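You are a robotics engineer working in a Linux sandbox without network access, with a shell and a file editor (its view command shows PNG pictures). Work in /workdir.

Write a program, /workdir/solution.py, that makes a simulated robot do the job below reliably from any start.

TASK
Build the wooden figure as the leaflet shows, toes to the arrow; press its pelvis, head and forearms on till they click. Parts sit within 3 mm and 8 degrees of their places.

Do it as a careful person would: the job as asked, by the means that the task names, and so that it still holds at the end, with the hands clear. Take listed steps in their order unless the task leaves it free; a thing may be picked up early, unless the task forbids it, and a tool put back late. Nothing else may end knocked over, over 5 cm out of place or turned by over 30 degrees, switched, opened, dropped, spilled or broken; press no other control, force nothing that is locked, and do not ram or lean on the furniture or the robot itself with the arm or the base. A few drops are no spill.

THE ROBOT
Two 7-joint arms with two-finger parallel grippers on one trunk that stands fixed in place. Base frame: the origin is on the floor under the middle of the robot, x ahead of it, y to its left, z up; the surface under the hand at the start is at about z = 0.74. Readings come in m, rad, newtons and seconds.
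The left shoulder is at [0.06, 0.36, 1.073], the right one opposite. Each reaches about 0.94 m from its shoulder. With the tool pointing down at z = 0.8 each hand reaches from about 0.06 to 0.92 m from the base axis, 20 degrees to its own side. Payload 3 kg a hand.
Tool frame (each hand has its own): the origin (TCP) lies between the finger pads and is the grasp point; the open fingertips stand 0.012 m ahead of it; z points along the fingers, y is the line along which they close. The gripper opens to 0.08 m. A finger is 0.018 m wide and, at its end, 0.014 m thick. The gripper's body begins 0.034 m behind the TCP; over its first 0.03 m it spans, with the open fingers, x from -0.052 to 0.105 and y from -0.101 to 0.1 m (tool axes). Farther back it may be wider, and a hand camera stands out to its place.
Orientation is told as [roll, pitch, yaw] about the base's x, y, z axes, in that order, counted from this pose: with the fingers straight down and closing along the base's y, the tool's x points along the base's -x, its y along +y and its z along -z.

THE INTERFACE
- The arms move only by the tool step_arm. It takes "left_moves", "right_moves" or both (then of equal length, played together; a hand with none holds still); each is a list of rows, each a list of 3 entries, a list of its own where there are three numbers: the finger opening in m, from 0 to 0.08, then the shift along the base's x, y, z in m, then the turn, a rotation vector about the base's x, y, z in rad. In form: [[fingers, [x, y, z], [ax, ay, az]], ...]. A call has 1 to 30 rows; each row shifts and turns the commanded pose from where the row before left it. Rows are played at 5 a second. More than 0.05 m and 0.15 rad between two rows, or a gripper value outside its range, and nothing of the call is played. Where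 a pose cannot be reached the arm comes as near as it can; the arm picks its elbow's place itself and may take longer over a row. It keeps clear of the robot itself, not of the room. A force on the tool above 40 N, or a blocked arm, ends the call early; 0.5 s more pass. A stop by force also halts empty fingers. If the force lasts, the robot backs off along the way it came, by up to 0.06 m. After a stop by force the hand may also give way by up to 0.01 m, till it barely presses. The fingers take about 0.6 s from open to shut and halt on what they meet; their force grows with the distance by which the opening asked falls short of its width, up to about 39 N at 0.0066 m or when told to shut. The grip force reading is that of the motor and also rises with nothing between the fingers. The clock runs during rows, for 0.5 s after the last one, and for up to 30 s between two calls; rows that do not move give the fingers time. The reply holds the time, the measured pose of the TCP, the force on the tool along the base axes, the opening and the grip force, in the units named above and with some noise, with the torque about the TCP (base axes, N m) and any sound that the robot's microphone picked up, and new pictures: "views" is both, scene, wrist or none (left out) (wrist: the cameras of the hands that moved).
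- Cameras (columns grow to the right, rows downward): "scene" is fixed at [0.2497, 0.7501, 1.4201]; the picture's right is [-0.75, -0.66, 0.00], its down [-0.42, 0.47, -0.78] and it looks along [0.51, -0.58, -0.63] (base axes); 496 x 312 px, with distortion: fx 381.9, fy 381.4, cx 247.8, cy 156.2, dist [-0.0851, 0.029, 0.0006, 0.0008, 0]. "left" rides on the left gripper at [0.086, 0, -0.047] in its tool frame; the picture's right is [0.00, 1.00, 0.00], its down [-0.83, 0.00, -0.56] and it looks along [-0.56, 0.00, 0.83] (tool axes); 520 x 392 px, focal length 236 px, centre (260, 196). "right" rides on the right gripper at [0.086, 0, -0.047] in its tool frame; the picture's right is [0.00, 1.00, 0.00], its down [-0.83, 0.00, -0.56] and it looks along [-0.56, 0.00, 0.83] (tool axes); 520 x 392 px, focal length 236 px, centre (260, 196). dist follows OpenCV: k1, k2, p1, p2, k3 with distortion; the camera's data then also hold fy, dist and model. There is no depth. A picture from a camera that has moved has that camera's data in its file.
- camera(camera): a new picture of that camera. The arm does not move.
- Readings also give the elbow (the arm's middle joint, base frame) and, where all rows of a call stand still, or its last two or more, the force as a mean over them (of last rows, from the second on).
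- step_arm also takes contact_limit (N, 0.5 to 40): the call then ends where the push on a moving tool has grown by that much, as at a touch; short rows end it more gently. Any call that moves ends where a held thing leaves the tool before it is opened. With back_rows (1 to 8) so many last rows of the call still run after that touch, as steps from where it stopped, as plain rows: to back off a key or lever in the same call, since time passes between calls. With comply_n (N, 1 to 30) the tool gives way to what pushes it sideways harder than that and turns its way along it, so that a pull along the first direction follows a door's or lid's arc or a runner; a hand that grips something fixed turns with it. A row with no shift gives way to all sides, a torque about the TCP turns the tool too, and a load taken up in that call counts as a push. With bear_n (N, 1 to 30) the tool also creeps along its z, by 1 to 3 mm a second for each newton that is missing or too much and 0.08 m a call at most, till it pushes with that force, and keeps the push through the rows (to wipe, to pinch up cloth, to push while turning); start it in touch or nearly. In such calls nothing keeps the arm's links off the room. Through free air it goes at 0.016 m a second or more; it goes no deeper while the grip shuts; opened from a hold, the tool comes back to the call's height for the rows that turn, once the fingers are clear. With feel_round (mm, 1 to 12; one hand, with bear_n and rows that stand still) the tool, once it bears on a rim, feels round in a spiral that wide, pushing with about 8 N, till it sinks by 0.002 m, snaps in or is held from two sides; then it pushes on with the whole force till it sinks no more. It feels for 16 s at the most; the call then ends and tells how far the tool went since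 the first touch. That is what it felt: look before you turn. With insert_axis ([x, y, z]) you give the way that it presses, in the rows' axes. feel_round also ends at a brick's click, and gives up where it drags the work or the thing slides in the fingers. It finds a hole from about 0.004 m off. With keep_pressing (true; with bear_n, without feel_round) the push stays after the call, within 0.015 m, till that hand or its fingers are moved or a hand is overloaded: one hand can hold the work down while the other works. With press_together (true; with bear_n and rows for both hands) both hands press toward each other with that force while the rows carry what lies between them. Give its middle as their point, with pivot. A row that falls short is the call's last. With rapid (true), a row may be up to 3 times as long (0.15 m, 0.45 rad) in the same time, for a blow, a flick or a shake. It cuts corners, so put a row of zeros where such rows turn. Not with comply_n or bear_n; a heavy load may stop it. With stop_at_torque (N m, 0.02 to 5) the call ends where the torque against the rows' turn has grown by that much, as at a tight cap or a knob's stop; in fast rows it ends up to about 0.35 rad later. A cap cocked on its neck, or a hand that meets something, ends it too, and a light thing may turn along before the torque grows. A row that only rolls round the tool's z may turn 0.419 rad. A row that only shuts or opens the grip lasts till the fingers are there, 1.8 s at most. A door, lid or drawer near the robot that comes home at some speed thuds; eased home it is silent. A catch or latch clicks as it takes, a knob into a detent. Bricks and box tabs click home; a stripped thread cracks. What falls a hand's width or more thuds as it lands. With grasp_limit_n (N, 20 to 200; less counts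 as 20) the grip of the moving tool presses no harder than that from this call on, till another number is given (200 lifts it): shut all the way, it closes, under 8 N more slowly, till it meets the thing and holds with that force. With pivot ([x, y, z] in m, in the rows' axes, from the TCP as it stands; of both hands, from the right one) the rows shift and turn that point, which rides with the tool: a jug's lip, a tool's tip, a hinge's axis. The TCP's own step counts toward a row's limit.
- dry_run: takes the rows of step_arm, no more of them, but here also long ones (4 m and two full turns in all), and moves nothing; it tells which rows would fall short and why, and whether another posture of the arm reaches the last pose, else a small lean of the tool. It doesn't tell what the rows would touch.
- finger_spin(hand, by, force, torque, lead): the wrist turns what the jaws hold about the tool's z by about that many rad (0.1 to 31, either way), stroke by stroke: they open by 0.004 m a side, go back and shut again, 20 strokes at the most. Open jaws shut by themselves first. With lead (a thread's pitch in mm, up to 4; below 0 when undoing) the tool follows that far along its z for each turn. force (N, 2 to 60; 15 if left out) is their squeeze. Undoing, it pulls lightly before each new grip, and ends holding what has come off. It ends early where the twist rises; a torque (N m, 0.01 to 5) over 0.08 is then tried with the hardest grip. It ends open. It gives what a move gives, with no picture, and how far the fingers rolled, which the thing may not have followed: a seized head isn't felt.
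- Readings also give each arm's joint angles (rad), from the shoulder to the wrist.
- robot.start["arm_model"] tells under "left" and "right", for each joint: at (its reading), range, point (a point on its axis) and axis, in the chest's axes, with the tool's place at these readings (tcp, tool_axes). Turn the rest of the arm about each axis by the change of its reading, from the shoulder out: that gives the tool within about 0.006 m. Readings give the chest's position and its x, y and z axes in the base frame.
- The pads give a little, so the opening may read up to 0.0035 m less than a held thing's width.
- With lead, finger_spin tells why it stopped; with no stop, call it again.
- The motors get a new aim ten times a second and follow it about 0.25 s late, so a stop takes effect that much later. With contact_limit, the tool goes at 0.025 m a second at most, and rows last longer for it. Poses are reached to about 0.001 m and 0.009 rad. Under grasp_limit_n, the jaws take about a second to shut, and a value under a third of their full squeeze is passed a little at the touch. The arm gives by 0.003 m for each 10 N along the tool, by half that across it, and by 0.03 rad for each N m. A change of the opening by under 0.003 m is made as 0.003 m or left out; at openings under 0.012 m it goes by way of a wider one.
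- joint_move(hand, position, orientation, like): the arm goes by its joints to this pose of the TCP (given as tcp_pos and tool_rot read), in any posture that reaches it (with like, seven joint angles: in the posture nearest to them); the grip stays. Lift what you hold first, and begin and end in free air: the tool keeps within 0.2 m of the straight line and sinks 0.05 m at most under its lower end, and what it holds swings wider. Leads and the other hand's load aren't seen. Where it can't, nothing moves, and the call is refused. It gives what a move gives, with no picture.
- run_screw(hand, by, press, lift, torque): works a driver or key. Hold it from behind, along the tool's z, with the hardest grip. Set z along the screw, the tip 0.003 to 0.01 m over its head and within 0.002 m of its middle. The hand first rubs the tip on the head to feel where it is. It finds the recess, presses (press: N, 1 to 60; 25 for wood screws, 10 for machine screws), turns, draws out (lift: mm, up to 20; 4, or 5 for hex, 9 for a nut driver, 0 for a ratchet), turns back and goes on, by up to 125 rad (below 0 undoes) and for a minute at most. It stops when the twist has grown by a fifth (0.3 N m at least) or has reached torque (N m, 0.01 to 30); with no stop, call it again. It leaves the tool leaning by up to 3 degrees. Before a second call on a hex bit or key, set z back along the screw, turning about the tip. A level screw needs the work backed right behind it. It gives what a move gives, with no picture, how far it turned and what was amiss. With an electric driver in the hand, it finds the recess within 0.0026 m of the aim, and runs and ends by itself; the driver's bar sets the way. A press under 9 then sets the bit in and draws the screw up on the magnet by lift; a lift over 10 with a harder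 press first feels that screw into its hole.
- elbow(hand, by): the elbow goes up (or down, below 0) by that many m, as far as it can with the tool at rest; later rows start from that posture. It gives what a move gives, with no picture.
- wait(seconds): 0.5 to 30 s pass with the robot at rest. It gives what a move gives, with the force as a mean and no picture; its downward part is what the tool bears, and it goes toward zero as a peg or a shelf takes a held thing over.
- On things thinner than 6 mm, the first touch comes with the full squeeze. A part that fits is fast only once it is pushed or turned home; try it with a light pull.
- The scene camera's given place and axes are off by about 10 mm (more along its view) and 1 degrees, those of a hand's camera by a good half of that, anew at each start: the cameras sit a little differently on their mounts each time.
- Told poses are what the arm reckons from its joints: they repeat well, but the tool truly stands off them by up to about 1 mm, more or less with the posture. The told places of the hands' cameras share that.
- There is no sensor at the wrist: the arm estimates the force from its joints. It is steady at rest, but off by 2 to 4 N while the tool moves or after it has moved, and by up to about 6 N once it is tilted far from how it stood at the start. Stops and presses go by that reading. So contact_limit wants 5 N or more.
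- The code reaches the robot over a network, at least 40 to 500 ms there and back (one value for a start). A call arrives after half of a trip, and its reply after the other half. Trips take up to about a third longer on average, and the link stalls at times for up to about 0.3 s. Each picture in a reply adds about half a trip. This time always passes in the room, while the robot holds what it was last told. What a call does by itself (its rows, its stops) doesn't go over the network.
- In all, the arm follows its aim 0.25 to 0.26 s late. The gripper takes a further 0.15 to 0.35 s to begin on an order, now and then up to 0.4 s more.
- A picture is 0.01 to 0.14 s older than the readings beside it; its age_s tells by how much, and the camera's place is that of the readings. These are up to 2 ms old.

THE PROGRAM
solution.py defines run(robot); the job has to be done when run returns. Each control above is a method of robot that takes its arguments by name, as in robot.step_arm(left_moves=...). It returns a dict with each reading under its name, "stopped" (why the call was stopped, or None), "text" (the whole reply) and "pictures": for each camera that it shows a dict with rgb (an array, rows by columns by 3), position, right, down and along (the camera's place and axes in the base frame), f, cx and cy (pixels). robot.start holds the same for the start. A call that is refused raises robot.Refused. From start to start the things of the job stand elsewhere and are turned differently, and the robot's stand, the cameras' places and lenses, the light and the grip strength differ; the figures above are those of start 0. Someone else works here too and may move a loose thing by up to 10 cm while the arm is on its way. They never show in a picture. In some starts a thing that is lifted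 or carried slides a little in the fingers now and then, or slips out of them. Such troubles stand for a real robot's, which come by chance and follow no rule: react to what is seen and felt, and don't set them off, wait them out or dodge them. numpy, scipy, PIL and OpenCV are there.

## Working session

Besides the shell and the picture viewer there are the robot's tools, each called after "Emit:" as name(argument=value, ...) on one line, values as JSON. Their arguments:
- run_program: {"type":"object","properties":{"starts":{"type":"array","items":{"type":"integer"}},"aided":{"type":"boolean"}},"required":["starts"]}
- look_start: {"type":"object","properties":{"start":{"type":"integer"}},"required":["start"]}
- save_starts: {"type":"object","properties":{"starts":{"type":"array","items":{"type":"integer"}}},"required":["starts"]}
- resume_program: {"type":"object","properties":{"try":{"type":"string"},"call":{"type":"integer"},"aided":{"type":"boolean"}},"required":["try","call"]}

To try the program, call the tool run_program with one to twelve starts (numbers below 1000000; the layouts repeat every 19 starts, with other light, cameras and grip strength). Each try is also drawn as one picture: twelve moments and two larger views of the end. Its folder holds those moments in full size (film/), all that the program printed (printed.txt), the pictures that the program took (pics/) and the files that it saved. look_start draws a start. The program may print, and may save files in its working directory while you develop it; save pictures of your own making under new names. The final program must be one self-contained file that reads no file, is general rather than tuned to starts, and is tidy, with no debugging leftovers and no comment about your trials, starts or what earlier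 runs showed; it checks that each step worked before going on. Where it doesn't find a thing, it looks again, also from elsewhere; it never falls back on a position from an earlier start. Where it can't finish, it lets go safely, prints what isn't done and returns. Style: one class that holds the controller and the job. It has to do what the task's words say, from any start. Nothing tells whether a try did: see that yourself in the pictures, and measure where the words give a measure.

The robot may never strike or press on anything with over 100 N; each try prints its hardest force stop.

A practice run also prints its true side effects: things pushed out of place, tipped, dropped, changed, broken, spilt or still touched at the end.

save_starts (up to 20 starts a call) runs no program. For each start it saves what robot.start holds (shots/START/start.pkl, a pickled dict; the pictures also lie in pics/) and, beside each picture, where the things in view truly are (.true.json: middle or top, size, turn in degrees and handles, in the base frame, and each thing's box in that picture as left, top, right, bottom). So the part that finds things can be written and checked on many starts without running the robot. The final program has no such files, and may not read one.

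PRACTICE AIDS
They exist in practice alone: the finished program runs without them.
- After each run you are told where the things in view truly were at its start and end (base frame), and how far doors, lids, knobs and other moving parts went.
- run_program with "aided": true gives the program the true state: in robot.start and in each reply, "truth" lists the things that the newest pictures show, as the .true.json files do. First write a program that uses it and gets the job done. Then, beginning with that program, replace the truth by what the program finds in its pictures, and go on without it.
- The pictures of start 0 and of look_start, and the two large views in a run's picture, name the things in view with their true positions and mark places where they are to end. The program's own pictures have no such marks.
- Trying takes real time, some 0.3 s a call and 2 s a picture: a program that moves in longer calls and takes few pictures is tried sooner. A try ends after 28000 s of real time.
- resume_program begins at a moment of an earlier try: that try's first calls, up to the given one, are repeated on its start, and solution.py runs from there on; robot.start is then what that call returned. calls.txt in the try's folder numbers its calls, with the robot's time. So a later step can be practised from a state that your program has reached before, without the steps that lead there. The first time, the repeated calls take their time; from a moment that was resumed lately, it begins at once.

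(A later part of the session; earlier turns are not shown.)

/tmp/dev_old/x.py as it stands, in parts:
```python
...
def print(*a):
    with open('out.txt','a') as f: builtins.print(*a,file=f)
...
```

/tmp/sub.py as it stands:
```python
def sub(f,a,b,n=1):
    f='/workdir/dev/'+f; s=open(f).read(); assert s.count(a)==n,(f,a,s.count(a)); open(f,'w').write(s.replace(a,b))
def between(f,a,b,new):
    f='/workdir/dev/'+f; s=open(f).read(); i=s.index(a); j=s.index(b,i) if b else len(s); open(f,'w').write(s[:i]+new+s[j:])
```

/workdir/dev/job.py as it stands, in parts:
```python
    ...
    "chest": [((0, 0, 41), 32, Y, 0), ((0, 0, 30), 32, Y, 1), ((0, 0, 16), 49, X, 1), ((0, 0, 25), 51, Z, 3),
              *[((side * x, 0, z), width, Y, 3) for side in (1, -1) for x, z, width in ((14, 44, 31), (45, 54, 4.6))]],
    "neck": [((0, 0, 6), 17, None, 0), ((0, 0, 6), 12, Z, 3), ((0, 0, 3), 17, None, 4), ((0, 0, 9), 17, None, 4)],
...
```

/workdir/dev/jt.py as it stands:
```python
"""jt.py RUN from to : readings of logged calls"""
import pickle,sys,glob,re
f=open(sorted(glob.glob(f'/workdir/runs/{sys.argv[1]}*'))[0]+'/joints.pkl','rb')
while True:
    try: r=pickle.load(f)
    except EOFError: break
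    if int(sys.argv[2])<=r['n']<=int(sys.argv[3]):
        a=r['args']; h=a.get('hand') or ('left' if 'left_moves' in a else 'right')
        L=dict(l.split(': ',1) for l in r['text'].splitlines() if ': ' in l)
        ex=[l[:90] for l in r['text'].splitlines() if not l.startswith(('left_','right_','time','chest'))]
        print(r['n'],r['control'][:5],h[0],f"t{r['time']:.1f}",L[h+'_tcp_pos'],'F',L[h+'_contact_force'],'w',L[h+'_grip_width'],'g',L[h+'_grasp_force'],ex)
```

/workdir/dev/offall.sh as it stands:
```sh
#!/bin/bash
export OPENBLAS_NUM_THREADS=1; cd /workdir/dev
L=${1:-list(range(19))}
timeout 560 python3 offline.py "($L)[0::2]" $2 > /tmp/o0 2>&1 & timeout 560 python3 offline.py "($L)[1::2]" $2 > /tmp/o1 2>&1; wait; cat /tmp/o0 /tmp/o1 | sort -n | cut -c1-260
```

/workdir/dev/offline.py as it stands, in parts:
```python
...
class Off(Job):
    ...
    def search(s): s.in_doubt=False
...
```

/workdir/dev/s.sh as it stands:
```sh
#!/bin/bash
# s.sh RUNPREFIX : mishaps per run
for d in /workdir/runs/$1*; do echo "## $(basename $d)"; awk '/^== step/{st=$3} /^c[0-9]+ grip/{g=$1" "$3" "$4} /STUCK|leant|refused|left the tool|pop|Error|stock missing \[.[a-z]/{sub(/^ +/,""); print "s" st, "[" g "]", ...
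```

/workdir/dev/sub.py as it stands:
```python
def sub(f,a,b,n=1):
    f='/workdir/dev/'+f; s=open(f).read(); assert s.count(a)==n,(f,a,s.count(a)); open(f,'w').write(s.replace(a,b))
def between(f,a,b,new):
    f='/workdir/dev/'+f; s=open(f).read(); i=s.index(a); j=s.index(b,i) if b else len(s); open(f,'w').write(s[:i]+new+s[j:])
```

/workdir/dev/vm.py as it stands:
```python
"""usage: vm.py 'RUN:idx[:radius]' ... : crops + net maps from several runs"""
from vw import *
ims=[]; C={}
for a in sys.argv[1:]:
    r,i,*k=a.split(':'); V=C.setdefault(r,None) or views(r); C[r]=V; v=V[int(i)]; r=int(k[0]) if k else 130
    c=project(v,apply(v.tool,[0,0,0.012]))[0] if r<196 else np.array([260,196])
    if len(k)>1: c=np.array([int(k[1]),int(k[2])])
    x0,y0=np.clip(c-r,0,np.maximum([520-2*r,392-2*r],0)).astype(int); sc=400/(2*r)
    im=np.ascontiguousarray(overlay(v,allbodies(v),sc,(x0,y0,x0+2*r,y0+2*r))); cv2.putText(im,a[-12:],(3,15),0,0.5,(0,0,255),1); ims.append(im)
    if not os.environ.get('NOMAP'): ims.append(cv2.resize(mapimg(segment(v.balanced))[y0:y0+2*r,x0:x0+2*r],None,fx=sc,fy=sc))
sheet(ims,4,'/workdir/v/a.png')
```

```bash
cd /workdir/dev; ./s.sh 046 150 12; awk '/== step 2[0-2]/{p=1} p' ../runs/046_start115/out.txt | head -60 | cut -c1-190
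```

```text
## 046_start106
1 s17 [c331 chest right] the fingers didn't close on the chest @ grip
1 s17 [c340 chest right] the fingers didn't close on the chest @ grip
1 s17 [c348 chest right] the fingers didn't close on the chest @ grip
1 s17 [c356 chest right] the fingers didn't close on the chest @ grip
1 s17 [c364 chest right] the chest lies otherwise than it seemed @ grip
## 046_start107
1 s17 [c372 chest right] the fingers didn't close on the chest @ grip
1 s17 [c380 chest right] the fingers didn't close on the chest @ grip
1 s17 [c388 chest right] the fingers didn't close on the chest @ grip
1 s17 [c396 chest right] the fingers didn't close on the chest @ grip
1 s17 [c404 chest right] the fingers didn't close on the chest @ grip
1 s17 [c412 chest right] the fingers didn't close on the chest @ grip
1 s19 [c460 head right] the head is not where it was @ lose
## 046_start111
1 s1 [c34 base right] the base is not where it was @ lose
1 s18 [c367 neck right] the neck lies otherwise than it seemed @ grip
1 s23 [c455 forearm right] the forearm lies otherwise than it seemed @ grip
## 046_start113
## 046_start114
1 s23 [c438 forearm right] the forearm has missed its pin @ mount
## 046_start115
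1 s1 [c52 pelvis right] c60 step_arm lim=None row 5 : the held thing left the tool; the commanded pose is now the me [] r F[-0.3 -1. -0.3] p[834.1 -48.9
1 s1 [c52 pelvis right] the hand was stopped on its way @ look
1 s2 [c126 foot left] the fingers didn't close on the foot @ grip
1 s4 [c171 foot left] the foot is not where it was @ lose
1 s11 [c344 thigh left] the thigh lies otherwise than it seemed @ grip
1 s14 [c398 pelvis right] c407 joint_move lim=None stopped : the held thing left the tool; the commanded pose is now the ['heard: thud'] r F[-1.1 -0.6 1
1 s14 [c398 pelvis right] the arm was stopped on its way @ follow
1 s14 [c398 pelvis right] v178 stock missing ['upper arm'] lying ['pelvis', 'head']
1 s21 [c554 upper arm] c564 joint_move lim=None stopped : the held thing left the tool; the commanded pose is now the ['heard: thud'] l F[ 3.7 3.1 -0.3]
1 s21 [c554 upper arm] the arm was stopped on its way @ follow
1 s21 [c554 upper arm] a pose is out of reach @ travel
1 s21 [c554 upper arm] v239 stock missing ['upper arm'] lying ['upper arm']
## 046_start116
## 046_start117
1 s1 [c48 base left] the base is not where it was @ lose
1 s2 [c103 foot left] the fingers didn't close on the foot @ grip
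1 s14 [c312 pelvis right] the pelvis has slid too far in the fingers @ check_grip
== step 20 press the clicking parts home c549 t1311.1 real1282
== step 21 put the left upper arm on c549 t1311.1 real1282
   v219 carrier chest d[-1.  -0.6  0.7] a[-0.2  0.2 -0.1] sh0.99/190 err[-0.1 -0.4  1.1] tilt0/0 yaw-92/88
   v219 sits upper arm False d[ 0. -0.  0.] sh0.00/123 w0.01 err[118.   19.1 253.8] tilt50/0 yaw88/152
c554 grip upper arm left at[546.1  40.6 740.4] tilt0 w17+16 cost0.4
   v221 see upper arm d[-0.   0.  -0.8] sh0.95/168 err[-1.  -0.4  0.4] tilt0/0 yaw-92/152
   c564 joint_move lim=None stopped : the held thing left the tool; the commanded pose is now the  ['heard: thud'] l F[ 3.7  3.1 -0.3] p[ 566.    98.9 1014.4]
!! STUCK the arm was stopped on its way @ follow
!! STUCK a pose is out of reach @ travel
v239 stock missing ['upper arm'] lying ['upper arm']
   v240 carrier chest d[ 0.3 -0.3 -0.8] a[ 0.1 -0.1  1.3] sh0.98/191 err[ 0.4 -0.5  0.9] tilt0/0 yaw-91/88
   v240 sits upper arm False d[0. 0. 0.] sh0.00/123 w0.02 err[ 68.  -78.  275.7] tilt50/93 yaw89/-86
c604 grip upper arm left at[566.1 139.1 749.7] tilt0 w17+16 cost1.3
   v242 see upper arm d[ 0.2  0.3 -0.2] sh0.92/204 err[-0.1 -0.6 -0. ] tilt93/93 yaw86/-86
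   v244 grip upper arm d[-0.7  0.4 -0. ] a[0.  0.8 0.1] sh0.88/97 err[1.4 0.4 0.1] tilt50/50 yaw89/-168
   v245 carrier chest d[-0.4 -0.  -1.5] a[-0.2 -0.3  0.3] sh0.78/161 err[-0.1 -0.4 -0.6] tilt0/0 yaw-91/88
   v246 carrier chest d[-0.8  0.3 -0.2] a[ 0.5  0.  -1.5] sh0.86/275 err[-0.9 -0.3 -0.8] tilt0/0 yaw-93/88
   v246 c620 over seat [ 0.2 -0.3 21.6] pin18 F[ 0.2 -3.4  2.8]
   v247 grip upper arm d[-0.2  0.3 -0. ] a[ 0.  -0.4  0.1] sh0.54/43 err[0.5 1.1 0.3] tilt49/49 yaw86/-168
   v247 c622 over seat [ 0.1 -1.6 12.2] pin18 F[ 0.8 -4.   2.8]
   v247 c622 over seat [ 0.1 -1.6 12.2] pin18 F[ 0.8 -4.   2.8]
   v248 sits upper arm True d[ 1.1 -0.1  0.2] sh0.89/63 w0.82 err[-0.2 -0.1  0.3] tilt50/52 yaw87/-171
== step 22 put the right upper arm on c625 t1489.3 real1418
   v250 carrier chest d[-0.1 -0.2  0.8] a[-0.1  0.2  0.9] sh0.99/125 err[-1.  -0.4 -0.1] tilt0/0 yaw-92/88
   v250 sits upper arm False d[0. 0. 0.] sh0.00/123 w0.01 err[  -4.7 -118.8    0.8] tilt50/52 yaw-92/-171
!! STUCK no upper arm can be taken @ fetch
v267 stock missing ['upper arm'] lying []
   v268 carrier chest d[-0.1 -0.7  1.8] a[-0.2 -0.1 -0.5] sh1.00/99 err[-0.2 -0.7  1.3] tilt0/0 yaw-92/88
   v268 sits upper arm False d[-0.   0.1  0.1] sh0.01/110 w0.02 err[  -4.5 -119.     2.4] tilt50/52 yaw-92/-171
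!! STUCK no upper arm can be taken @ fetch
!! STUCK a pose is out of reach @ travel
v285 stock missing ['upper arm'] lying []
   v286 carrier chest d[ 0.1  0.1 -0.5] a[-0.   0.2 -0.3] sh0.98/136 err[ 0.2 -0.2  1. ] tilt0/0 yaw-92/88
   v286 sits upper arm False d[-0.1  0.1 -0.2] sh0.00/123 w0.02 err[  -4.  -118.5    2.1] tilt50/52 yaw-93/-171
!! STUCK no upper arm can be taken @ fetch
v303 stock missing ['upper arm'] lying []
   v304 carrier chest d[ 0.4 -0.4  0.6] a[ 0.1  0.  -0.4] sh1.00/122 err[ 0.  -0.5  1.3] tilt0/0 yaw-92/88
   v304 sits upper arm False d[-0.1  0.1 -0.2] sh0.00/122 w0.01 err[  -4.1 -118.8    2.4] tilt50/52 yaw-92/-171
!! STUCK no upper arm can be taken @ fetch
!! STUCK a pose is out of reach @ travel
v321 stock missing ['upper arm'] lying []
   v322 carrier chest d[ 0.4  0.1 -0.2] a[-0.1 -0.2  0.4] sh0.96/95 err[-0.1 -0.5  1.1] tilt0/0 yaw-92/88
   v322 sits upper arm False d[0.  0.1 0. ] sh0.00/107 w0.02 err[  -3.7 -118.8    2.2] tilt50/52 yaw-92/-171
!! STUCK no upper arm can be taken @ fetch
v339 stock missing ['upper arm'] lying []
   v340 carrier chest d[ 0.5  0.1 -0.3] a[-0.   0.1  0.4] sh0.99/112 err[ 0.2 -0.3  1.1] tilt0/0 yaw-92/88
   v340 sits upper arm False d[-0.   0.  -0.1] sh0.00/123 w0.02 err[  -4.  -118.6    2.2] tilt50/52 yaw-92/-171
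!! STUCK no upper arm can be taken @ fetch
v357 stock missing ['upper arm'] lying []
   v358 carrier chest d[ 0.7 -0.4 -0.4] a[ 0.1 -0.2  0.9] sh0.99/97 err[ 0.7 -0.5  0.8] tilt0/0 yaw-91/88
   v358 sits upper arm False d[-0.1  0.5  0.6] sh0.01/97 w0.02 err[  -2.8 -118.9    1.8] tilt50/52 yaw-91/-171
!! STUCK no upper arm can be taken @ fetch
!! STUCK a pose is out of reach @ travel
!! STUCK a pose is out of reach @ travel
!! STUCK a pose is out of reach @ travel
v374 stock missing ['upper arm'] lying []
   v375 carrier chest d[ 0.4 -0.3  0.9] a[ 0.   0.  -0.5] sh0.99/102 err[ 0.2 -0.5  1.1] tilt0/0 yaw-92/88
   v375 sits upper arm False d[-1.1 -0.2 -0.2] sh0.12/82 w0.04 err[  -3.4 -118.8    2.1] tilt50/52 yaw-92/-171
!! STUCK no upper arm can be taken @ fetch
```

```bash
cd /workdir/dev; grep -n "chest" ../runs/046_start106/out.txt | head -24 | cut -c1-190; python3 jt.py 046_start106 331 340 | cut -c1-200; grep -n "chest" ../runs/046_start107/out.txt | head -24 | cut -c1-190
```

```text
145:== step 17 put the chest on c331 t832.0 real848
146:c331 grip chest right at[ 929.9 -125.7  740.9] tilt38 w31+16 cost4.9
147:   v133 see chest d[-0.3  0.3  0.1] sh0.76/281 err[ 0.6 -0.5  0.8] tilt0/0 yaw17/-163
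148:!! STUCK the fingers didn't close on the chest @ grip
150:c340 grip chest right at[ 929.6 -125.5  740.9] tilt38 w31+16 cost5.9
151:   v135 see chest d[ 2.4  1.4 -0.3] sh0.99/364 err[-0.  -1.1  0.5] tilt0/0 yaw17/-162
152:!! STUCK the fingers didn't close on the chest @ grip
154:c348 grip chest right at[ 932.  -124.2  740.6] tilt38 w31+16 cost6.5
155:   v137 see chest d[3.2 0.5 0.1] sh0.75/274 err[ 0.2 -0.6  0.6] tilt0/0 yaw17/-162
156:!! STUCK the fingers didn't close on the chest @ grip
158:c356 grip chest right at[ 935.2 -123.6  740.7] tilt38 w31+16 cost7.6
159:   v139 see chest d[ 2.6  1.8 -0.5] sh0.99/361 err[-0.2 -0.7  0.1] tilt0/0 yaw18/-162
160:!! STUCK the fingers didn't close on the chest @ grip
162:c364 grip chest right at[ 937.8 -121.8  740.2] tilt38 w31+16 cost6.9
163:   v141 see chest d[4.4 1.2 0.8] sh1.00/367 err[ 0.1 -0.5  0.9] tilt0/0 yaw18/-162
164:!! STUCK the chest lies otherwise than it seemed @ grip
165:c367 grip chest right at[ 942.1 -120.5  741. ] tilt27 w5+16 cost6.2
166:   v143 see chest d[ 0.   0.  -0.3] sh0.98/385 err[ 0.2 -0.5  0.6] tilt0/0 yaw18/-162
167:   v144 grip chest d[ 3.2 -0.6  3.6] a[ 0.4 -1.2 -1.2] sh0.99/256 err[-0.5 -0.7 -1.3] tilt1/1 yaw19/-160
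168:   v145 grip chest d[ 0.5  0.2 -0.8] a[ 0.1  0.5 -0.4] sh0.91/257 err[ 0.  -0.3 -0.3] tilt0/2 yaw0/-180
169:   put chest at[ 744.4 -211.1  748.4] z1.00 sh1.00/189
170:c383 grip chest right at[ 744.4 -211.1  748.4] tilt0 w32+16 cost0.7
171:   v149 see chest d[ 0.1  0.2 -0.2] sh0.94/359 err[-0.4 -0.9  0.1] tilt0/0 yaw-0/180
172:   v150 grip chest d[-0.5  0.3  0.6] a[-0.1  0.2 -0.2] sh0.80/143 err[-0.9 -0.5 -0.3] tilt0/0 yaw-0/180
331 step_ r t832.0 [0.5896, 0.0042, 1.067] F [2.0, -0.4, 0.1] w 0.034 g 0.1 ["right joints allow a turn about the tool's z of: [0.698, -5.236]"]
332 joint r t836.4 [0.7744, -0.1332, 1.2252] F [-0.1, -0.3, -2.9] w 0.034 g 0.0 []
333 joint r t838.6 [0.8641, -0.1038, 0.8382] F [0.6, 0.4, -0.6] w 0.034 g 0.1 []
334 step_ r t840.3 [0.8642, -0.1039, 0.8384] F [-0.8, -0.4, -1.4] w 0.0795 g 0.1 ["right joints allow a turn about the tool's z of: [2.618, -4.363]"]
335 step_ r t842.7 [0.8886, -0.181, 0.8384] F [0.6, 1.0, -2.2] w 0.0795 g 0.1 ["right joints allow a turn about the tool's z of: [2.793, -4.189]"]
336 step_ r t846.9 [0.8877, -0.139, 0.8223] F [-0.6, -0.9, -0.9] w 0.0475 g 0.1 ["right joints allow a turn about the tool's z of: [2.618, -4.189]"]
337 step_ r t849.4 [0.9117, -0.1302, 0.7911] F [0.2, -0.4, -1.5] w 0.0475 g 0.1 ["right joints allow a turn about the tool's z of: [2.443, -4.014]"]
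338 step_ r t850.7 [0.9121, -0.1302, 0.7942] F [-2.2, -0.8, 2.5] w 0.0248 g 24.1 ["right joints allow a turn about the tool's z of: [2.443, -4.014]"]
339 step_ r t852.4 [0.9116, -0.1306, 0.7912] F [0.1, -0.9, -3.5] w 0.0466 g 0.0 ["right joints allow a turn about the tool's z of: [2.443, -4.014]"]
340 step_ r t856.1 [0.8766, -0.1418, 0.8384] F [0.7, -1.4, -1.9] w 0.0466 g 0.0 ["right joints allow a turn about the tool's z of: [2.618, -4.189]"]
159:== step 17 put the chest on c372 t1053.3 real1011
160:c372 grip chest right at[861.3 -41.1 740.4] tilt49 w31+16 cost6.0
161:   v147 see chest d[-0.6 -0.6  0.1] sh0.98/331 err[-0.3 -0.7  0.4] tilt0/0 yaw12/12
162:!! STUCK the fingers didn't close on the chest @ grip
164:c380 grip chest right at[860.6 -41.7 740.5] tilt49 w31+16 cost7.3
165:   v149 see chest d[ 4.9  2.1 -0.7] sh0.98/326 err[-0.4 -0.6 -0.4] tilt0/0 yaw12/11
166:!! STUCK the fingers didn't close on the chest @ grip
168:c388 grip chest right at[865.6 -39.7 739.8] tilt49 w31+16 cost8.8
169:   v151 see chest d[ 4.7  1.9 -0.2] sh0.99/326 err[ 0.3  0.3 -0.6] tilt0/0 yaw12/12
170:!! STUCK the fingers didn't close on the chest @ grip
172:c396 grip chest right at[870.3 -37.8 739.5] tilt49 w31+16 cost10.2
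173:   v153 see chest d[4.9 2.  0.3] sh0.99/324 err[ 0.1  0.3 -0.3] tilt0/0 yaw12/12
174:!! STUCK the fingers didn't close on the chest @ grip
176:c404 grip chest right at[875.1 -35.8 739.8] tilt49 w31+16 cost11.4
177:   v155 see chest d[5.4 1.3 0.3] sh0.97/324 err[-0.5 -0.4 -0. ] tilt0/0 yaw12/12
178:!! STUCK the fingers didn't close on the chest @ grip
180:c412 grip chest right at[880.5 -34.5 740.1] tilt49 w31+16 cost12.5
181:   v157 see chest d[ 5.   0.5 -0.9] sh0.98/321 err[ 0.5  0.1 -0.9] tilt0/0 yaw12/12
182:!! STUCK the fingers didn't close on the chest @ grip
184:c421 grip chest right at[885.5 -34.  739.2] tilt62 w31+16 cost13.6
185:   v159 see chest d[4.6 1.2 1.3] sh0.97/310 err[ 0.1 -0.7  0.4] tilt0/0 yaw12/12
191:   v165 sits chest True d[-0.1  0.5 -0.3] sh0.98/122 w0.90 err[ 0.3 -0.6  0.4] tilt0/0 yaw89/91
220:   v204 carrier chest d[ 1.6 -0.3  0.6] a[-0.2 -0.   1.6] sh0.87/127 err[-0.4 -0.8  0.9] tilt0/0 yaw91/91
221:   v205 carrier chest d[ 0.2  0.2 -0. ] a[-0.1  0.1 -0. ] sh0.79/76 err[-0.1 -0.6  0.9] tilt0/0 yaw91/91
```

```bash
cd /workdir/dev; head -150 ../runs/046_start115/out.txt | grep -v "carrier\|over seat\|sits" | cut -c1-170 | head -42; awk '/== step 14/{p=1} /== step 15/{p=0} p' ../runs/046_start115/out.txt | cut -c1-200 | head -20
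```

```text
== step 0 find the parts c0 t0.0 real0
v16 stock missing [] lying ['pelvis', 'head', 'thigh']
scene [0.49, 1.22, -0.58] 2 [  0.3  -1.1   8.8 -10.   -5.9   4.2] [ -5.4  -1.9  13.9  -1.8  -4.6 -11.1]
== step 1 stand the base in reach c34 t60.6 real142
c34 grip base right at[706.7  -6.9 741. ] tilt0 w32+16 cost0.2
   v18 grip base d[-0.2 -0.3  0.9] a[0.1 0.2 0. ] sh0.95/421 err[-0.2 -0.7  1.2] tilt0/0 yaw35/35
   put base at[664.   40.4 740.2] z1.00 sh0.98/392
c52 grip pelvis right at[821.9 -48.3 757.5] tilt27 w52+16 cost4.0
   v23 see pelvis d[ 0.7 -0.2  0.8] sh0.94/412 err[ 0.7 -0.9  1.9] tilt96/96 yaw87/87
   c60 step_arm lim=None row 5 : the held thing left the tool; the commanded pose is now the me [] r F[-0.3 -1.  -0.3] p[834.1 -48.9 797.9]
!! STUCK the hand was stopped on its way @ look
   c63 step_arm lim=20 None [] r F[ 0.1 -1.1 -0.6] p[834.1 -49.  808.9]
v41 stock missing [] lying ['pelvis', 'head', 'thigh']
c97 grip pelvis right at[821.4 -47.8 757.7] tilt27 w52+16 cost4.1
   v42 see pelvis d[ 0.8  0.2 -0.1] sh0.95/329 err[ 0.1 -0.1  0.8] tilt96/96 yaw86/86
   v43 grip pelvis d[-1.3  0.2  1.1] a[-0.5  2.2  2.3] sh0.01/216 err[ 1.6 -2.3 -1.2] tilt99/96 yaw84/86
   put pelvis at[ 761.3 -167.5  766.7] z-0.15 sh0.97/152
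c111 grip base left at[662.8  40.3 739.9] tilt0 w32+16 cost0.1
   v49 grip base d[-0.2 -0.6  1.1] a[ 0.1  0.2 -0. ] sh0.99/442 err[ 0.2 -0.5 -1.9] tilt0/0 yaw-90/-90
   put base at[662.7  -0.4 738.9] z1.00 sh1.00/404
== step 2 put the left foot on c126 t305.6 real509
c126 grip foot left at[522.7 392.2 739.9] tilt0 w18+16 cost0.8
   v54 see foot d[ 0.3  0.5 -0.4] sh0.93/205 err[-0.4 -0.  -0.1] tilt0/0 yaw173/173
!! STUCK the fingers didn't close on the foot @ grip
   c135 step_arm lim=20 None [] l F[-0.7  0.7  1.2] p[522.9 392.3 813.1]
c135 grip foot left at[643.6 279.9 739.9] tilt15 w18+16 cost1.2
   v56 see foot d[ 0.2  0.4 -0.3] sh0.91/196 err[-0.2 -0.1  0.1] tilt0/0 yaw135/134
   c152 step_arm lim=None None ['heard: thud'] l F[ 1.  -1.1 -0.1] p[664.2  14.3 899.3]
== step 3 turn the left foot to the arrow c153 t366.7 real552
   v64 foot angle 65.2 sh0.48/134 err[-1.1  0.2  0.1] tilt0/0 yaw-155/-157
   nudge 65.2 -> 1.1
   v66 foot angle 0.4 sh0.56/134 err[ 0.   0.  -0.3] tilt0/0 yaw-90/-90
== step 4 put the right foot on c171 t416.9 real570
c171 grip foot left at[523.2 392.7 739.4] tilt0 w18+16 cost0.9
!! STUCK the foot is not where it was @ lose
v85 stock missing [] lying ['pelvis', 'head', 'thigh']
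c208 grip foot left at[561.7 338.3 740.3] tilt0 w18+16 cost0.9
   v86 see foot d[ 0.4  0.6 -1.4] sh0.99/174 err[-0.6  0.3 -0.6] tilt0/0 yaw-176/-176
   c228 step_arm lim=None None ['heard: thud'] l F[-1.4 -0.4  3.4] p[663.6 -12.8 899.1]
== step 5 turn the right foot to the arrow c229 t547.8 real674
   v94 foot angle 70.7 sh0.88/86 err[-0.3 -0.1 -0.4] tilt0/0 yaw-19/-18
   nudge 70.7 -> 1.9
== step 14 put the pelvis on c398 t971.4 real1012
c398 grip pelvis right at[ 761.6 -168.4  765.7] tilt0 w52+16 cost0.8
   v160 see pelvis d[ 0.7 -0.3 -0.1] sh0.80/369 err[ 0.6 -0.6  1.7] tilt96/96 yaw47/47
   v161 grip pelvis d[ 0.  -0.4 -0. ] a[-0.  -0.1 -0.1] sh0.02/204 err[ 0.7 -0.3  1.7] tilt96/96 yaw48/47
   c407 joint_move lim=None stopped : the held thing left the tool; the commanded pose is now the  ['heard: thud'] r F[-1.1 -0.6  1.8] p[ 701.9 -196.4  920.6]
!! STUCK the arm was stopped on its way @ follow
   c409 step_arm lim=None None ['heard: thud'] r F[-0.7 -0.8  0.5] p[ 702.1 -195.8  916.8]
v178 stock missing ['upper arm'] lying ['pelvis', 'head']
c443 grip pelvis left at[ 611.3 -132.1  757.9] tilt2 w52+16 cost0.9
   v179 see pelvis d[-0.6  0.1 -2.1] sh0.99/367 err[-1.  -0.8 -0.6] tilt96/96 yaw-130/50
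   v180 grip pelvis d[-0.4 -1.   0. ] a[-0.2 -0.1  0.3] sh0.97/124 err[-1.1 -0.2 -0.5] tilt96/96 yaw-130/50
   v181 grip pelvis d[-1.1  0.6 -0.2] a[-0.  -0.6  0.1] sh0.86/120 err[ 0.1  0.3 -0.5] tilt18/17 yaw89/-91
   v182 carrier base d[-0.9  0.4 -0.1] a[ 0.1  0.  -0.1] sh0.87/45 err[-1.6  0.2  0.2] tilt0/0 yaw-91/-91
   v183 carrier base d[-0.   0.   0.1] a[ 0.  0. -0.] sh1.00/32 err[-1.6  0.3  0.3] tilt0/0 yaw-91/-91
   v183 c460 over seat [-0.4  0.  19. ] pin16 F[ 0.7 -3.6  4.1]
   v184 c462 over seat [0.1 1.  8.9] pin16 F[ 0.5 -4.7  2.5]
   v184 c462 over seat [0.1 1.  8.9] pin16 F[ 0.5 -4.7  2.5]
   c464 step_arm lim=12 None [] l F[ 3.5 -3.6  5. ] p[661.8   1.1 924. ]
   c465 step_arm lim=15.998056818005953 None ['heard: snap'] l F[-1.5 -3.1 15.6] p[662.3   1.  921.9]
   v185 sits pelvis True d[-0.3 -0.4 -0.8] sh0.94/150 w0.98 err[-0.5  0.3  0.8] tilt0/0 yaw89/-92
```

```bash
cd /workdir/runs; for f in 0[234]*/out.txt; do awk -v r=${f%/*} '/^c[0-9]+ grip chest/{if(l)print l, res; l=r" "$(NF-2)" "$(NF-1)" "$NF; res="ok"; n=0} l{n++; if(n<6&&/STUCK/)res=$0} END{if(l)print l,res}' $f; done | grep -v "w32" | cut -c1-120; cd ../dev; grep -n "chest" -A6 shapes.py | head -50
```

```text
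023_start62 tilt38 w5+16 cost6.0 ok
023_start69 tilt38 w5+16 cost4.2 ok
025_start68 tilt38 w19+16 cost4.0 !! STUCK the fingers didn't close on the chest @ grip
025_start68 tilt38 w5+16 cost4.2 ok
032_start81 tilt38 w5+16 cost5.8 ok
044_start100 tilt38 w5+16 cost5.8 ok
045_start106 tilt27 w19+16 cost4.3 !! STUCK the fingers didn't close on the chest @ grip
045_start106 tilt38 w19+16 cost4.5 !! STUCK the fingers didn't close on the chest @ grip
045_start106 tilt27 w19+16 cost4.5 !! STUCK the fingers didn't close on the chest @ grip
045_start106 tilt38 w5+16 cost5.1 ok
045_start107 tilt49 w31+16 cost5.9 !! STUCK the fingers didn't close on the chest @ grip
045_start107 tilt38 w5+16 cost4.6 ok
045_start107 tilt18 w49+16 cost2.3 ok
045_start108 tilt19 w49+16 cost2.5 !! STUCK the arm was stopped on its way @ follow
045_start108 tilt9 w50+16 cost5.9 !! STUCK the fingers didn't close on the chest @ grip
045_start108 tilt3 w50+16 cost6.5 !! STUCK the fingers didn't close on the chest @ grip
045_start108 tilt15 w50+16 cost6.8 ok
045_start108 tilt39 w49+16 cost2.7 !! STUCK the chest doesn't sit in the fingers as it should @ check_grip
045_start108 tilt15 w49+16 cost2.3 ok
046_start106 tilt38 w31+16 cost4.9 !! STUCK the fingers didn't close on the chest @ grip
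046_start106 tilt38 w31+16 cost5.9 !! STUCK the fingers didn't close on the chest @ grip
046_start106 tilt38 w31+16 cost6.5 !! STUCK the fingers didn't close on the chest @ grip
046_start106 tilt38 w31+16 cost7.6 !! STUCK the fingers didn't close on the chest @ grip
046_start106 tilt38 w31+16 cost6.9 !! STUCK the chest lies otherwise than it seemed @ grip
046_start106 tilt27 w5+16 cost6.2 ok
046_start107 tilt49 w31+16 cost6.0 !! STUCK the fingers didn't close on the chest @ grip
046_start107 tilt49 w31+16 cost7.3 !! STUCK the fingers didn't close on the chest @ grip
046_start107 tilt49 w31+16 cost8.8 !! STUCK the fingers didn't close on the chest @ grip
046_start107 tilt49 w31+16 cost10.2 !! STUCK the fingers didn't close on the chest @ grip
046_start107 tilt49 w31+16 cost11.4 !! STUCK the fingers didn't close on the chest @ grip
046_start107 tilt49 w31+16 cost12.5 !! STUCK the fingers didn't close on the chest @ grip
046_start107 tilt62 w31+16 cost13.6 ok
38:    """The frame of a shoulder pin on the chest, in mm."""
39-    return frame([29 * side, 0, 41.3], [np.cos(ARM_SLOPE) * side, 0, np.sin(ARM_SLOPE)], [side, 0, -1])
40-
41-
42-def convex(material, corners):
43-    """A convex piece from points in mm."""
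44-    hull = ConvexHull(corners / 1000)
--
94:    "chest": shape((WOOD, lathe([(0, 17.9), (10, 21.7), (20, 23.8), (32, 25.8), (42, 25.8), (47, 24.9), (50.6, 23)], 0.62, 2.6, 28)),
95-                   *[(WOOD, ball(shoulder(side)[:3, 3], 9.5)) for side in (1, -1)],
96-                   *[(STEEL, apply(shoulder(side), pin(9, 27.5, 2.3))) for side in (1, -1)],
97-                   *[(HOLE, block([-3.8, 3.8], [-3.8, 3.8], [z - 0.1, z + 0.1])) for z in (0, 50.6)]),
98-    "neck": tube([(0, 7.3), (1.5, 8.5), (10.5, 8.5), (12, 7.3)], 4.9),
99-    "head": shape((WOOD, lathe([(0, 8), (5, 11), (12, 13.1), (19.5, 14.45), (26, 14.55), (32, 13.4), (37.5, 10.1), (40.5, 5.3),
100-                                (41.7, 1.5)])), mouth(0, 4.9)),
--
107:STOCK = ["base", "pelvis", "waist", "chest", "neck", "head"] + 2 * ["foot", "shin", "knee", "thigh", "upper arm", "forearm"]
108-
109-
110-def pierce(piece, T, origin, rays):
111-    """How far along each ray the piece at pose T is met; infinite where it is missed."""
112-    origin, rays = apply(inv(T), origin), rays @ T[:3, :3]
113-    depth = np.full(len(rays), np.inf)
```

```bash
cd /workdir/dev; export OPENBLAS_NUM_THREADS=1; python3 jt.py 046_start115 52 63 | cut -c1-110;  python3 jt.py 046_start115 100 106 | cut -c1-110; python3 jt.py 046_start115 402 410 | cut -c1-110; NOMAP=1 python3 vm.py 046_start115:43:150 046_start115:161:150 046_start115:180:150 046_start115:160:150
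```

```text
52 step_ r t124.6 [0.6639, 0.0399, 0.9575] F [-0.8, 0.6, 1.0] w 0.0398 g 0.1 ["right joints allow a turn about
53 joint r t133.7 [0.7445, -0.2274, 1.0673] F [-0.1, -2.6, -0.4] w 0.0398 g 0.0 []
54 joint r t135.4 [0.8027, -0.1069, 0.8172] F [0.5, -2.3, -0.7] w 0.0398 g 0.1 []
55 step_ r t136.7 [0.8028, -0.1071, 0.8168] F [0.8, -2.3, 0.1] w 0.08 g 0.1 ["right joints allow a turn about 
56 step_ r t138.8 [0.8057, -0.0468, 0.8169] F [-0.5, -1.0, 0.7] w 0.08 g 0.1 ["right joints allow a turn about
57 step_ r t141.9 [0.8154, -0.0487, 0.7994] F [-0.1, -0.9, -0.5] w 0.0679 g 0.2 ["right joints allow a turn ab
58 step_ r t144.4 [0.8339, -0.0494, 0.7643] F [0.7, -1.3, -0.1] w 0.0679 g 0.1 ["right joints allow a turn abo
59 step_ r t146.1 [0.8338, -0.0494, 0.7642] F [0.2, -0.5, -0.3] w 0.0503 g 21.2 ["right joints allow a turn ab
60 step_ r t147.5 [0.8341, -0.0489, 0.7979] F [-0.3, -1.0, -0.3] w 0.0406 g 0.1 ["right joints allow a turn ab
61 step_ r t148.4 [0.8341, -0.0489, 0.7979] F [-0.5, -0.1, -0.4] w 0.0 g 15.3 ["right joints allow a turn abou
62 step_ r t150.4 [0.834, -0.0489, 0.7978] F [-0.6, -0.2, -0.3] w 0.0597 g 0.0 ["right joints allow a turn abo
63 step_ r t151.9 [0.8341, -0.049, 0.8089] F [0.1, -1.1, -0.6] w 0.0597 g 0.0 ["right joints allow a turn abou
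100 step_ r t249.2 [0.8049, -0.047, 0.8167] F [-0.2, -1.1, -0.4] w 0.0796 g 0.0 ["right joints allow a turn ab
101 step_ r t252.2 [0.8149, -0.0475, 0.7985] F [0.0, -0.1, -1.2] w 0.0679 g 0.1 ["right joints allow a turn ab
102 step_ r t254.6 [0.8336, -0.0485, 0.7633] F [-0.3, -1.1, -0.5] w 0.0679 g 0.1 ["right joints allow a turn a
103 step_ r t256.8 [0.8336, -0.0484, 0.7631] F [-0.3, -1.0, -0.5] w 0.0503 g 20.8 ["right joints allow a turn 
104 step_ r t258.8 [0.8338, -0.0484, 0.8084] F [0.4, -0.6, -0.6] w 0.0503 g 20.7 ["right joints allow a turn a
105 joint r t262.0 [0.77, -0.1762, 0.8051] F [-1.0, -1.5, -1.4] w 0.0503 g 20.9 []
106 step_ r t262.9 [0.7701, -0.1761, 0.8053] F [-1.1, -1.6, -0.9] w 0.0503 g 21.1 ["right joints allow a turn 
402 step_ r t982.8 [0.7995, -0.1489, 0.8243] F [0.2, -0.7, 0.6] w 0.08 g 0.1 ["right joints allow a turn about
403 step_ r t986.4 [0.7732, -0.1787, 0.8044] F [0.4, -0.1, 1.1] w 0.0679 g 0.1 ["right joints allow a turn abo
404 step_ r t988.9 [0.7731, -0.1786, 0.7644] F [0.2, -0.5, 1.7] w 0.0679 g 0.1 ["right joints allow a turn abo
405 step_ r t990.6 [0.7731, -0.1786, 0.7642] F [0.3, -0.5, 1.7] w 0.0507 g 21.4 ["right joints allow a turn ab
406 step_ r t992.6 [0.7728, -0.1788, 0.8094] F [0.7, 0.1, -1.1] w 0.0507 g 21.6 ["right joints allow a turn ab
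407 joint r t996.6 [0.7019, -0.1964, 0.9206] F [-1.1, -0.6, 1.8] w 0.0203 g 0.0 ['heard: thud', 'stopped (righ
408 step_ r t997.4 [0.7021, -0.1958, 0.9169] F [-0.7, -0.8, 0.6] w 0.0 g 13.3 ["right joints allow a turn abou
409 step_ r t999.5 [0.7021, -0.1958, 0.9168] F [-0.7, -0.8, 0.5] w 0.0601 g 0.0 ["right joints allow a turn ab
410 joint r t1003.1 [0.3402, -0.3803, 1.1399] F [0.1, -0.3, 2.1] w 0.0601 g 0.2 []
```

View /workdir/v/a.png

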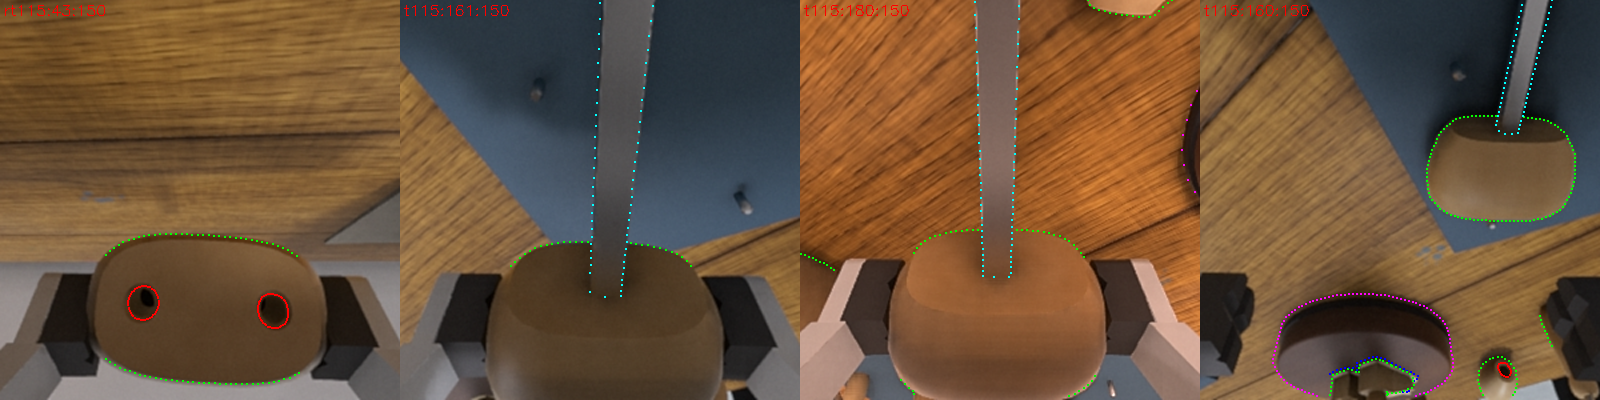

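```bash
cd /workdir/runs; for f in 03[2-9]*/out.txt 04*/out.txt; do awk -v r=${f%/*} '/== step/{if(n>1)print r,st,n,k; n=0; k=""; st=$3} /^c[0-9]+ grip/{g=$3"/"$(NF-2)"/"$(NF-1)} /STUCK/{n++; m=$0; sub(/.*STUCK the /,"",m); k=k" | "g" "substr(m,1,22)} END{if(n>1)print r,st,n,k}' $f; done | cut -c1-250 | tail -50
```

```text
042_start92 4 3  | foot/tilt38/w18+8 hand was stopped on it | foot/tilt27/w18+16 foot doesn't go on its | foot/tilt0/w18+16 foot doesn't sit in th
042_start93 19 2  | head/tilt0/w29+16 head lies otherwise th | head/tilt38/w29+16 head doesn't sit in th
042_start95 1 2  | pelvis/tilt0/w52+16 !! STUCK something is  | base/tilt27/w32+16 arm was stopped on its
044_start101 8 2  | knee/tilt0/w18+16 fingers didn't close o | knee/tilt0/w18+16 knee is not where it w
044_start104 5 3  | foot/tilt27/w18+16 right foot can't be re | foot/tilt27/w18+16 right foot can't be re | foot/tilt27/w18+16 right foot can't be re
044_start104 13 3  | thigh/tilt0/w24+16 right foot can't be re | thigh/tilt0/w24+16 right foot can't be re | thigh/tilt0/w24+16 right foot can't be re
044_start105 16 6  | waist/tilt0/w26+16 waist doesn't go on it | waist/tilt0/w26+16 !! STUCK something is  | waist/tilt0/w26+16 !! STUCK something is  | waist/tilt15/w26+16 base is not where it w | waist/tilt15/w26+16 !! STUCK something is  | waist/t
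044_start105 18 19  | chest/tilt38/w32+16 !! STUCK no neck can b | chest/tilt38/w32+16 !! STUCK no neck can b | chest/tilt38/w32+16 !! STUCK no neck can b | chest/tilt38/w32+16 !! STUCK a pose is out | chest/tilt38/w32+16 !! STUCK a pose is out | che
045_start106 17 3  | chest/tilt27/w19+16 fingers didn't close o | chest/tilt38/w19+16 fingers didn't close o | chest/tilt27/w19+16 fingers didn't close o
045_start107 17 2  | chest/tilt49/w31+16 fingers didn't close o | chest/tilt38/w5+16 chest doesn't sit on i
045_start107 18 13  | chest/tilt18/w49+16 !! STUCK no neck can b | chest/tilt18/w49+16 !! STUCK no neck can b | chest/tilt18/w49+16 !! STUCK no neck can b | chest/tilt18/w49+16 !! STUCK a pose is out | chest/tilt18/w49+16 !! STUCK no neck can b | che
045_start108 17 5  | chest/tilt0/w32+16 arm was stopped on its | chest/tilt19/w49+16 arm was stopped on its | chest/tilt9/w50+16 fingers didn't close o | chest/tilt3/w50+16 fingers didn't close o | chest/tilt39/w49+16 chest doesn't sit in t
045_start109 8 3  | knee/tilt0/w18+16 arm was stopped on its | knee/tilt0/w18+16 knee doesn't sit on it | knee/tilt0/w18+16 !! STUCK what looked l
046_start106 17 5  | chest/tilt38/w31+16 fingers didn't close o | chest/tilt38/w31+16 fingers didn't close o | chest/tilt38/w31+16 fingers didn't close o | chest/tilt38/w31+16 fingers didn't close o | chest/tilt38/w31+16 chest lies otherwise t
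046_start107 17 6  | chest/tilt49/w31+16 fingers didn't close o | chest/tilt49/w31+16 fingers didn't close o | chest/tilt49/w31+16 fingers didn't close o | chest/tilt49/w31+16 fingers didn't close o | chest/tilt49/w31+16 fingers didn't close o | ches
046_start115 21 2  | upper/tilt0/w17+16 arm was stopped on its | upper/tilt0/w17+16 !! STUCK a pose is out
046_start115 22 13  | upper/tilt0/w17+16 !! STUCK no upper arm  | upper/tilt0/w17+16 !! STUCK no upper arm  | upper/tilt0/w17+16 !! STUCK a pose is out | upper/tilt0/w17+16 !! STUCK no upper arm  | upper/tilt0/w17+16 !! STUCK no upper arm  | upper/ti
```

```bash
cd /workdir/dev; export OPENBLAS_NUM_THREADS=1; python3 - <<'EOF'
from sub import *
sub('job.py','''              *[((side * x, 0, z), width, Y, 3) for side in (1, -1) for x, z, width in ((14, 44, 31), (45, 54, 4.6))]],''','''              ((45, 0, 54), 4.6, Y, 3), ((-45, 0, 54), 4.6, Y, 3)],''')
EOF
./offall.sh '[11,12,5,16]'; awk '/== step 23/{p=1} /== step 24/{p=0} p' ../runs/046_start114/out.txt | cut -c1-170 | head -40
```

```text
5 ok 480 230s site[ 0.6  -0.01] + foot; NO chest; B; + chest; B; + thigh
11 ok 456 167s site[0.6 0. ] B; + upper arm; + chest
12 ok 487 185s site[0.6 0. ] + neck; + thigh; B; NO foot; + thigh; + foot; + chest
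16 ok 418 147s site[0.62 0.  ] B
== step 23 put the left forearm on c438 t1063.2 real1161
c438 grip forearm right at[ 646.3 -229.8  748.9] tilt49 w8+16 cost2.0
   v177 see forearm d[-0.   0.4  0.5] sh0.96/141 
   v178 grip forearm d[0.1 0.2 0.9] a[ 0.  0. -0.] sh0.93/81 
   v180 weak chest sh1.00/13
   v180 weak chest sh1.00/13
   v180 carrier chest d[ 0.2  1.1 -0. ] a[-0.   0.1 -0.8] sh1.00/13 err[ 0.2 -0.3  1.1] tilt0/0 yaw-87/93
   v180 carrier upper arm d[ 0.9  1.2 -0.3] a[-0.2  0.  -0.6] sh0.97/126 err[ 0.4 -0.8  1.5] tilt50/52 yaw93/7
   v181 carrier chest d[-0.   0.1  0. ] a[0.3 0.1 0. ] sh1.00/22 err[ 0.2 -0.3  1.1] tilt0/0 yaw-87/93
   v181 carrier upper arm d[-0.2 -0.1  0.5] a[ 0.  0. -0.] sh0.98/164 err[ 0.2 -0.8  2. ] tilt50/52 yaw93/7
   v181 c453 over seat [-0.1 -0.7 13.1] pin10 F[ 3.1  0.3 -1.1]
   v182 c455 over seat [-1.5 -0.4  7.4] pin10 F[2.3 2.3 4.3]
   v185 weak chest sh0.95/19
   v185 carrier chest d[-0.4 -0.7 -0.2] a[-0. -0.  0.] sh1.00/21 err[ 0.8 -1.   0.8] tilt0/0 yaw-87/93
   v185 carrier upper arm d[-0.5 -0.9 -0. ] a[-0.   0.   0.1] sh0.98/166 err[-0.4 -0.7  2. ] tilt50/51 yaw93/8
   v185 c460 over seat [ 0.   0.1 13.5] pin10 F[2.  0.5 0.8]
   v186 c462 over seat [-1.2  1.3  8.3] pin10 F[1.8 4.3 3.8]
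   v189 carrier chest d[-0.4 -0.1  0.2] a[ 0.  0. -0.] sh1.00/21 err[ 0.4 -1.1  1. ] tilt0/0 yaw-87/93
   v189 carrier upper arm d[-0.2 -0.3 -0.4] a[-0.1  0.   0.4] sh0.98/165 err[ 0.3 -1.   1.5] tilt50/51 yaw93/8
   v189 c467 over seat [ 2.4 -0.2 12.3] pin10 F[ 1.9 -1.7  0.1]
   v190 c469 over seat [1.4 1.5 7.8] pin10 F[1.  3.7 2.8]
   v193 carrier chest d[-0.3 -0.4 -0.1] a[-0.   0.  -0.3] sh0.95/21 err[ 0.1 -1.4  0.9] tilt0/0 yaw-88/93
   v193 carrier upper arm d[-0.4 -0.4  0.4] a[0.1 0.  0.3] sh0.99/167 err[ 0.8 -1.4  1.9] tilt50/51 yaw94/9
   v193 c474 over seat [-2.3 -0.5 13.3] pin10 F[ 1.1 -0.3  0.4]
   v194 c476 over seat [-3.3 -0.7  2.8] pin10 F[ 2.3 -0.5  0.5]
   c477 step_arm lim=21.17393776679079 None [] r F[0.3 3.7 5. ] p[ 593.3  111.4 1081.8]
   c478 step_arm lim=21.980083111213197 None [] r F[0.4 1.4 1.1] p[ 594.1  102.4 1073.7]
!! STUCK the forearm has missed its pin @ mount
   c480 step_arm lim=20 None [] r F[2.1 0.7 0.2] p[ 592.6  143.6 1102.4]
   put forearm at[ 564.4 -202.9  740.3] z1.00 sh0.89/81
c490 grip forearm left at[ 564.4 -202.9  740.3] tilt0 w8+16 cost0.5
   v199 see forearm d[-0.  -0.2  0.5] sh0.98/119 
   v200 grip forearm d[0.1 0.2 0.5] a[0.  0.1 0. ] sh0.96/48 
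   v202 carrier chest d[-0.5  1.2 -0.8] a[0.  0.  0.7] sh1.00/53 err[-0.3 -0.2  0. ] tilt0/0 yaw-87/94
   v202 carrier upper arm d[-0.5  2.6 -1.5] a[-0.1  0.   1. ] sh0.64/39 err[-0.2  1.3  0.4] tilt50/52 yaw95/3
   v203 carrier chest d[ 0.1  0.  -0.3] a[ 0.   0.1 -0.3] sh0.94/90 err[-0.2 -0.2 -0.3] tilt0/0 yaw-87/94
   v203 carrier upper arm d[ 0.1 -0.2 -1.2] a[-0.2  0.1 -0.3] sh0.83/64 err[ 0.1  1.1 -0.9] tilt51/52 yaw94/3
   v203 c508 over seat [-0.2  0.  13.6] pin10 F[ 0.7 -1.1  2.1]
   v204 c510 over seat [-0.6  1.7  2. ] pin10 F[ 2.  -2.7  1.7]
   c511 step_arm lim=22.114990105482836 None ['heard: snap'] l F[1.  2.  8.8] p[ 592.9  114.3 1069.5]
```

```bash
cd /workdir/runs; cat > ../dev/ua.py <<'EOF'
import re,glob,sys,numpy as np
np.set_printoptions(precision=1,suppress=True)
R=[]
for f in sorted(sum([glob.glob(f'/workdir/runs/{p}*/out.txt') for p in sys.argv[1:]],[])):
    on=False
    for l in open(f):
        if l.startswith('=='): on='forearm on' in l; side=l.split()[5] if on else ''
        if not on: continue
        if re.match(r'c\d+ grip forearm',l): hand=l.split()[3]; tilt=re.search(r'tilt(\d+)',l).group(1); k=0; e=None
        m=re.search(r'carrier upper arm.* sh([\d.]+)/(\d+) err\[([^]]*)\] tilt(\d+)/(\d+)',l)
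        if m: e=np.array(m.group(3).split(),float); cnt=int(m.group(2)); dt=int(m.group(5))-int(m.group(4))
        m=re.search(r'over seat \[([^]]*)\]',l)
        if m:
            k+=1
            if k==2 and e is not None:
                o=np.array(m.group(1).split(),float); s=1 if side=='left' else -1
                n=np.array([0,-s*.64,.77])
                R.append((hand==side,int(tilt),cnt>140,e@n,dt,*o)); print(f[-16:-8],side,hand,tilt,cnt,f'{e@n:.1f}',dt,o)
R=np.array(R,float)
EOF
python3 ../dev/ua.py 042 044 045 046 | sort -k4,4n -k5,5n | awk '{printf "%s%s", $0, (NR%2?"   ||   ":"\n")}'
```

```text
_start99 left right 0 56 -0.8 1 [ 0.6 -0.   2.8]   ||   start100 right right 0 58 0.5 2 [ 0.4 -0.5  4.4]
start104 left right 0 59 2.0 2 [ 1.3 -0.3  3.1]   ||   start112 left right 0 60 0.6 2 [0.1 0.4 3.2]
start114 right right 0 61 -0.2 1 [-0.5  0.8  2.8]   ||   start111 left right 0 62 0.7 2 [-0.4  0.5  3.1]
start102 right right 0 63 0.3 2 [0.  0.4 2.7]   ||   start107 left right 0 63 1.9 2 [0.4 0.4 3.3]
start110 right right 0 63 -0.8 2 [ 0.2 -0.8  2.6]   ||   start114 left left 0 64 -1.4 1 [-0.6  1.7  2. ]
_start94 left right 0 65 -0.1 2 [-0.3  1.3  3. ]   ||   _start95 right right 0 65 -0.2 2 [0.1 0.3 3.3]
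start101 left right 0 65 -0.5 2 [1.6 2.1 3. ]   ||   start105 left right 0 65 2.2 2 [ 0.  -0.4  3.2]
start106 right right 0 65 -0.3 2 [0.7 1.  3.8]   ||   start108 left right 0 65 1.8 2 [-0.6 -0.2  2.9]
start103 right right 0 66 -1.3 2 [-0.   0.9  4.2]   ||   start106 left right 0 66 0.2 2 [0.4 1.2 4. ]
start111 left right 0 66 1.3 2 [ 1.  -0.3  3.6]   ||   start113 left right 0 66 1.3 2 [-0.7  1.8  3. ]
_start96 right right 0 67 -0.5 2 [0.5 1.3 3.5]   ||   _start93 left right 0 68 0.0 2 [0.1 0.5 2.9]
start117 left right 0 70 1.5 2 [-1.3  0.1  3.5]   ||   _start92 left right 0 71 2.0 2 [ 0.5 -1.4  3.4]
_start98 right right 0 74 0.3 2 [1.2 0.4 3.3]   ||   start109 right right 0 74 1.5 1 [-0.2 -0.1  3.4]
start111 right left 0 118 2.8 0 [ 0.6 -0.1  5.7]   ||   start116 right left 15 84 1.2 2 [0.1 0.7 3.5]
_start97 right left 15 92 1.5 2 [ 0.4 -0.   3.5]   ||   start117 right left 15 92 2.4 1 [ 1.  -0.6  2.8]
_start98 left left 15 93 0.1 2 [ 0.2 -0.9  3.6]   ||   start113 right left 15 118 0.4 1 [ 0.2 -0.3  3.8]
start116 left right 27 54 2.5 2 [ 1.  -0.5  2.8]   ||   start108 right left 27 119 0.4 1 [ 0.3 -1.3  2.7]
_start97 left right 38 50 2.6 2 [ 0.2 -0.5  2.4]   ||   _start94 right right 38 170 0.9 0 [-2.8  1.   8.3]
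start103 left right 49 34 1.0 2 [ 1.  -1.4  2.6]   ||   start105 right right 49 41 1.2 2 [-1.6 -0.4  8.1]
_start99 right right 49 42 1.5 1 [0.2 0.4 3.9]   ||   start110 left right 49 42 0.5 2 [-0.3  0.2  2.9]
_start96 left right 49 46 0.3 1 [-0.2 -0.2  3.4]   ||   start114 left right 49 164 2.1 2 [-1.5 -0.4  7.4]
start106 right left 49 166 0.4 -1 [0.  0.4 2.9]   ||   start112 right right 49 172 0.4 2 [-0.7  1.7  2.9]
start100 left right 49 175 0.2 1 [-1.  -1.   2.8]   ||   start104 right right 49 175 2.0 1 [-1.7  0.7  6.8]
start102 left right 49 180 1.2 2 [0.1 0.1 3.7]   ||   start107 right right 49 182 1.4 2 [-0.6  1.4  8.3]
start106 left right 49 183 0.0 2 [1.8 0.7 3.9]   ||   _start95 left right 49 190 0.7 2 [1.4 1.1 3.6]
start106 right right 49 194 -0.1 1 [-2.1  1.1  8.2]   ||   start109 left right 49 197 0.2 2 [-0.6 -0.1  2.6]
start101 right right 49 200 0.5 1 [0.1 0.4 2.4]   ||   _start93 right right 49 217 -0.3 2 [-0.4  0.1  3.3]
start111 right right 62 33 3.0 2 [-0.8 -0.1  2.5]   ||   start111 right right 62 38 1.6 2 [-0.5 -0.3  3.3]
_start92 right right 62 39 2.6 2 [-0.7 -2.8  2.9]   ||   
```

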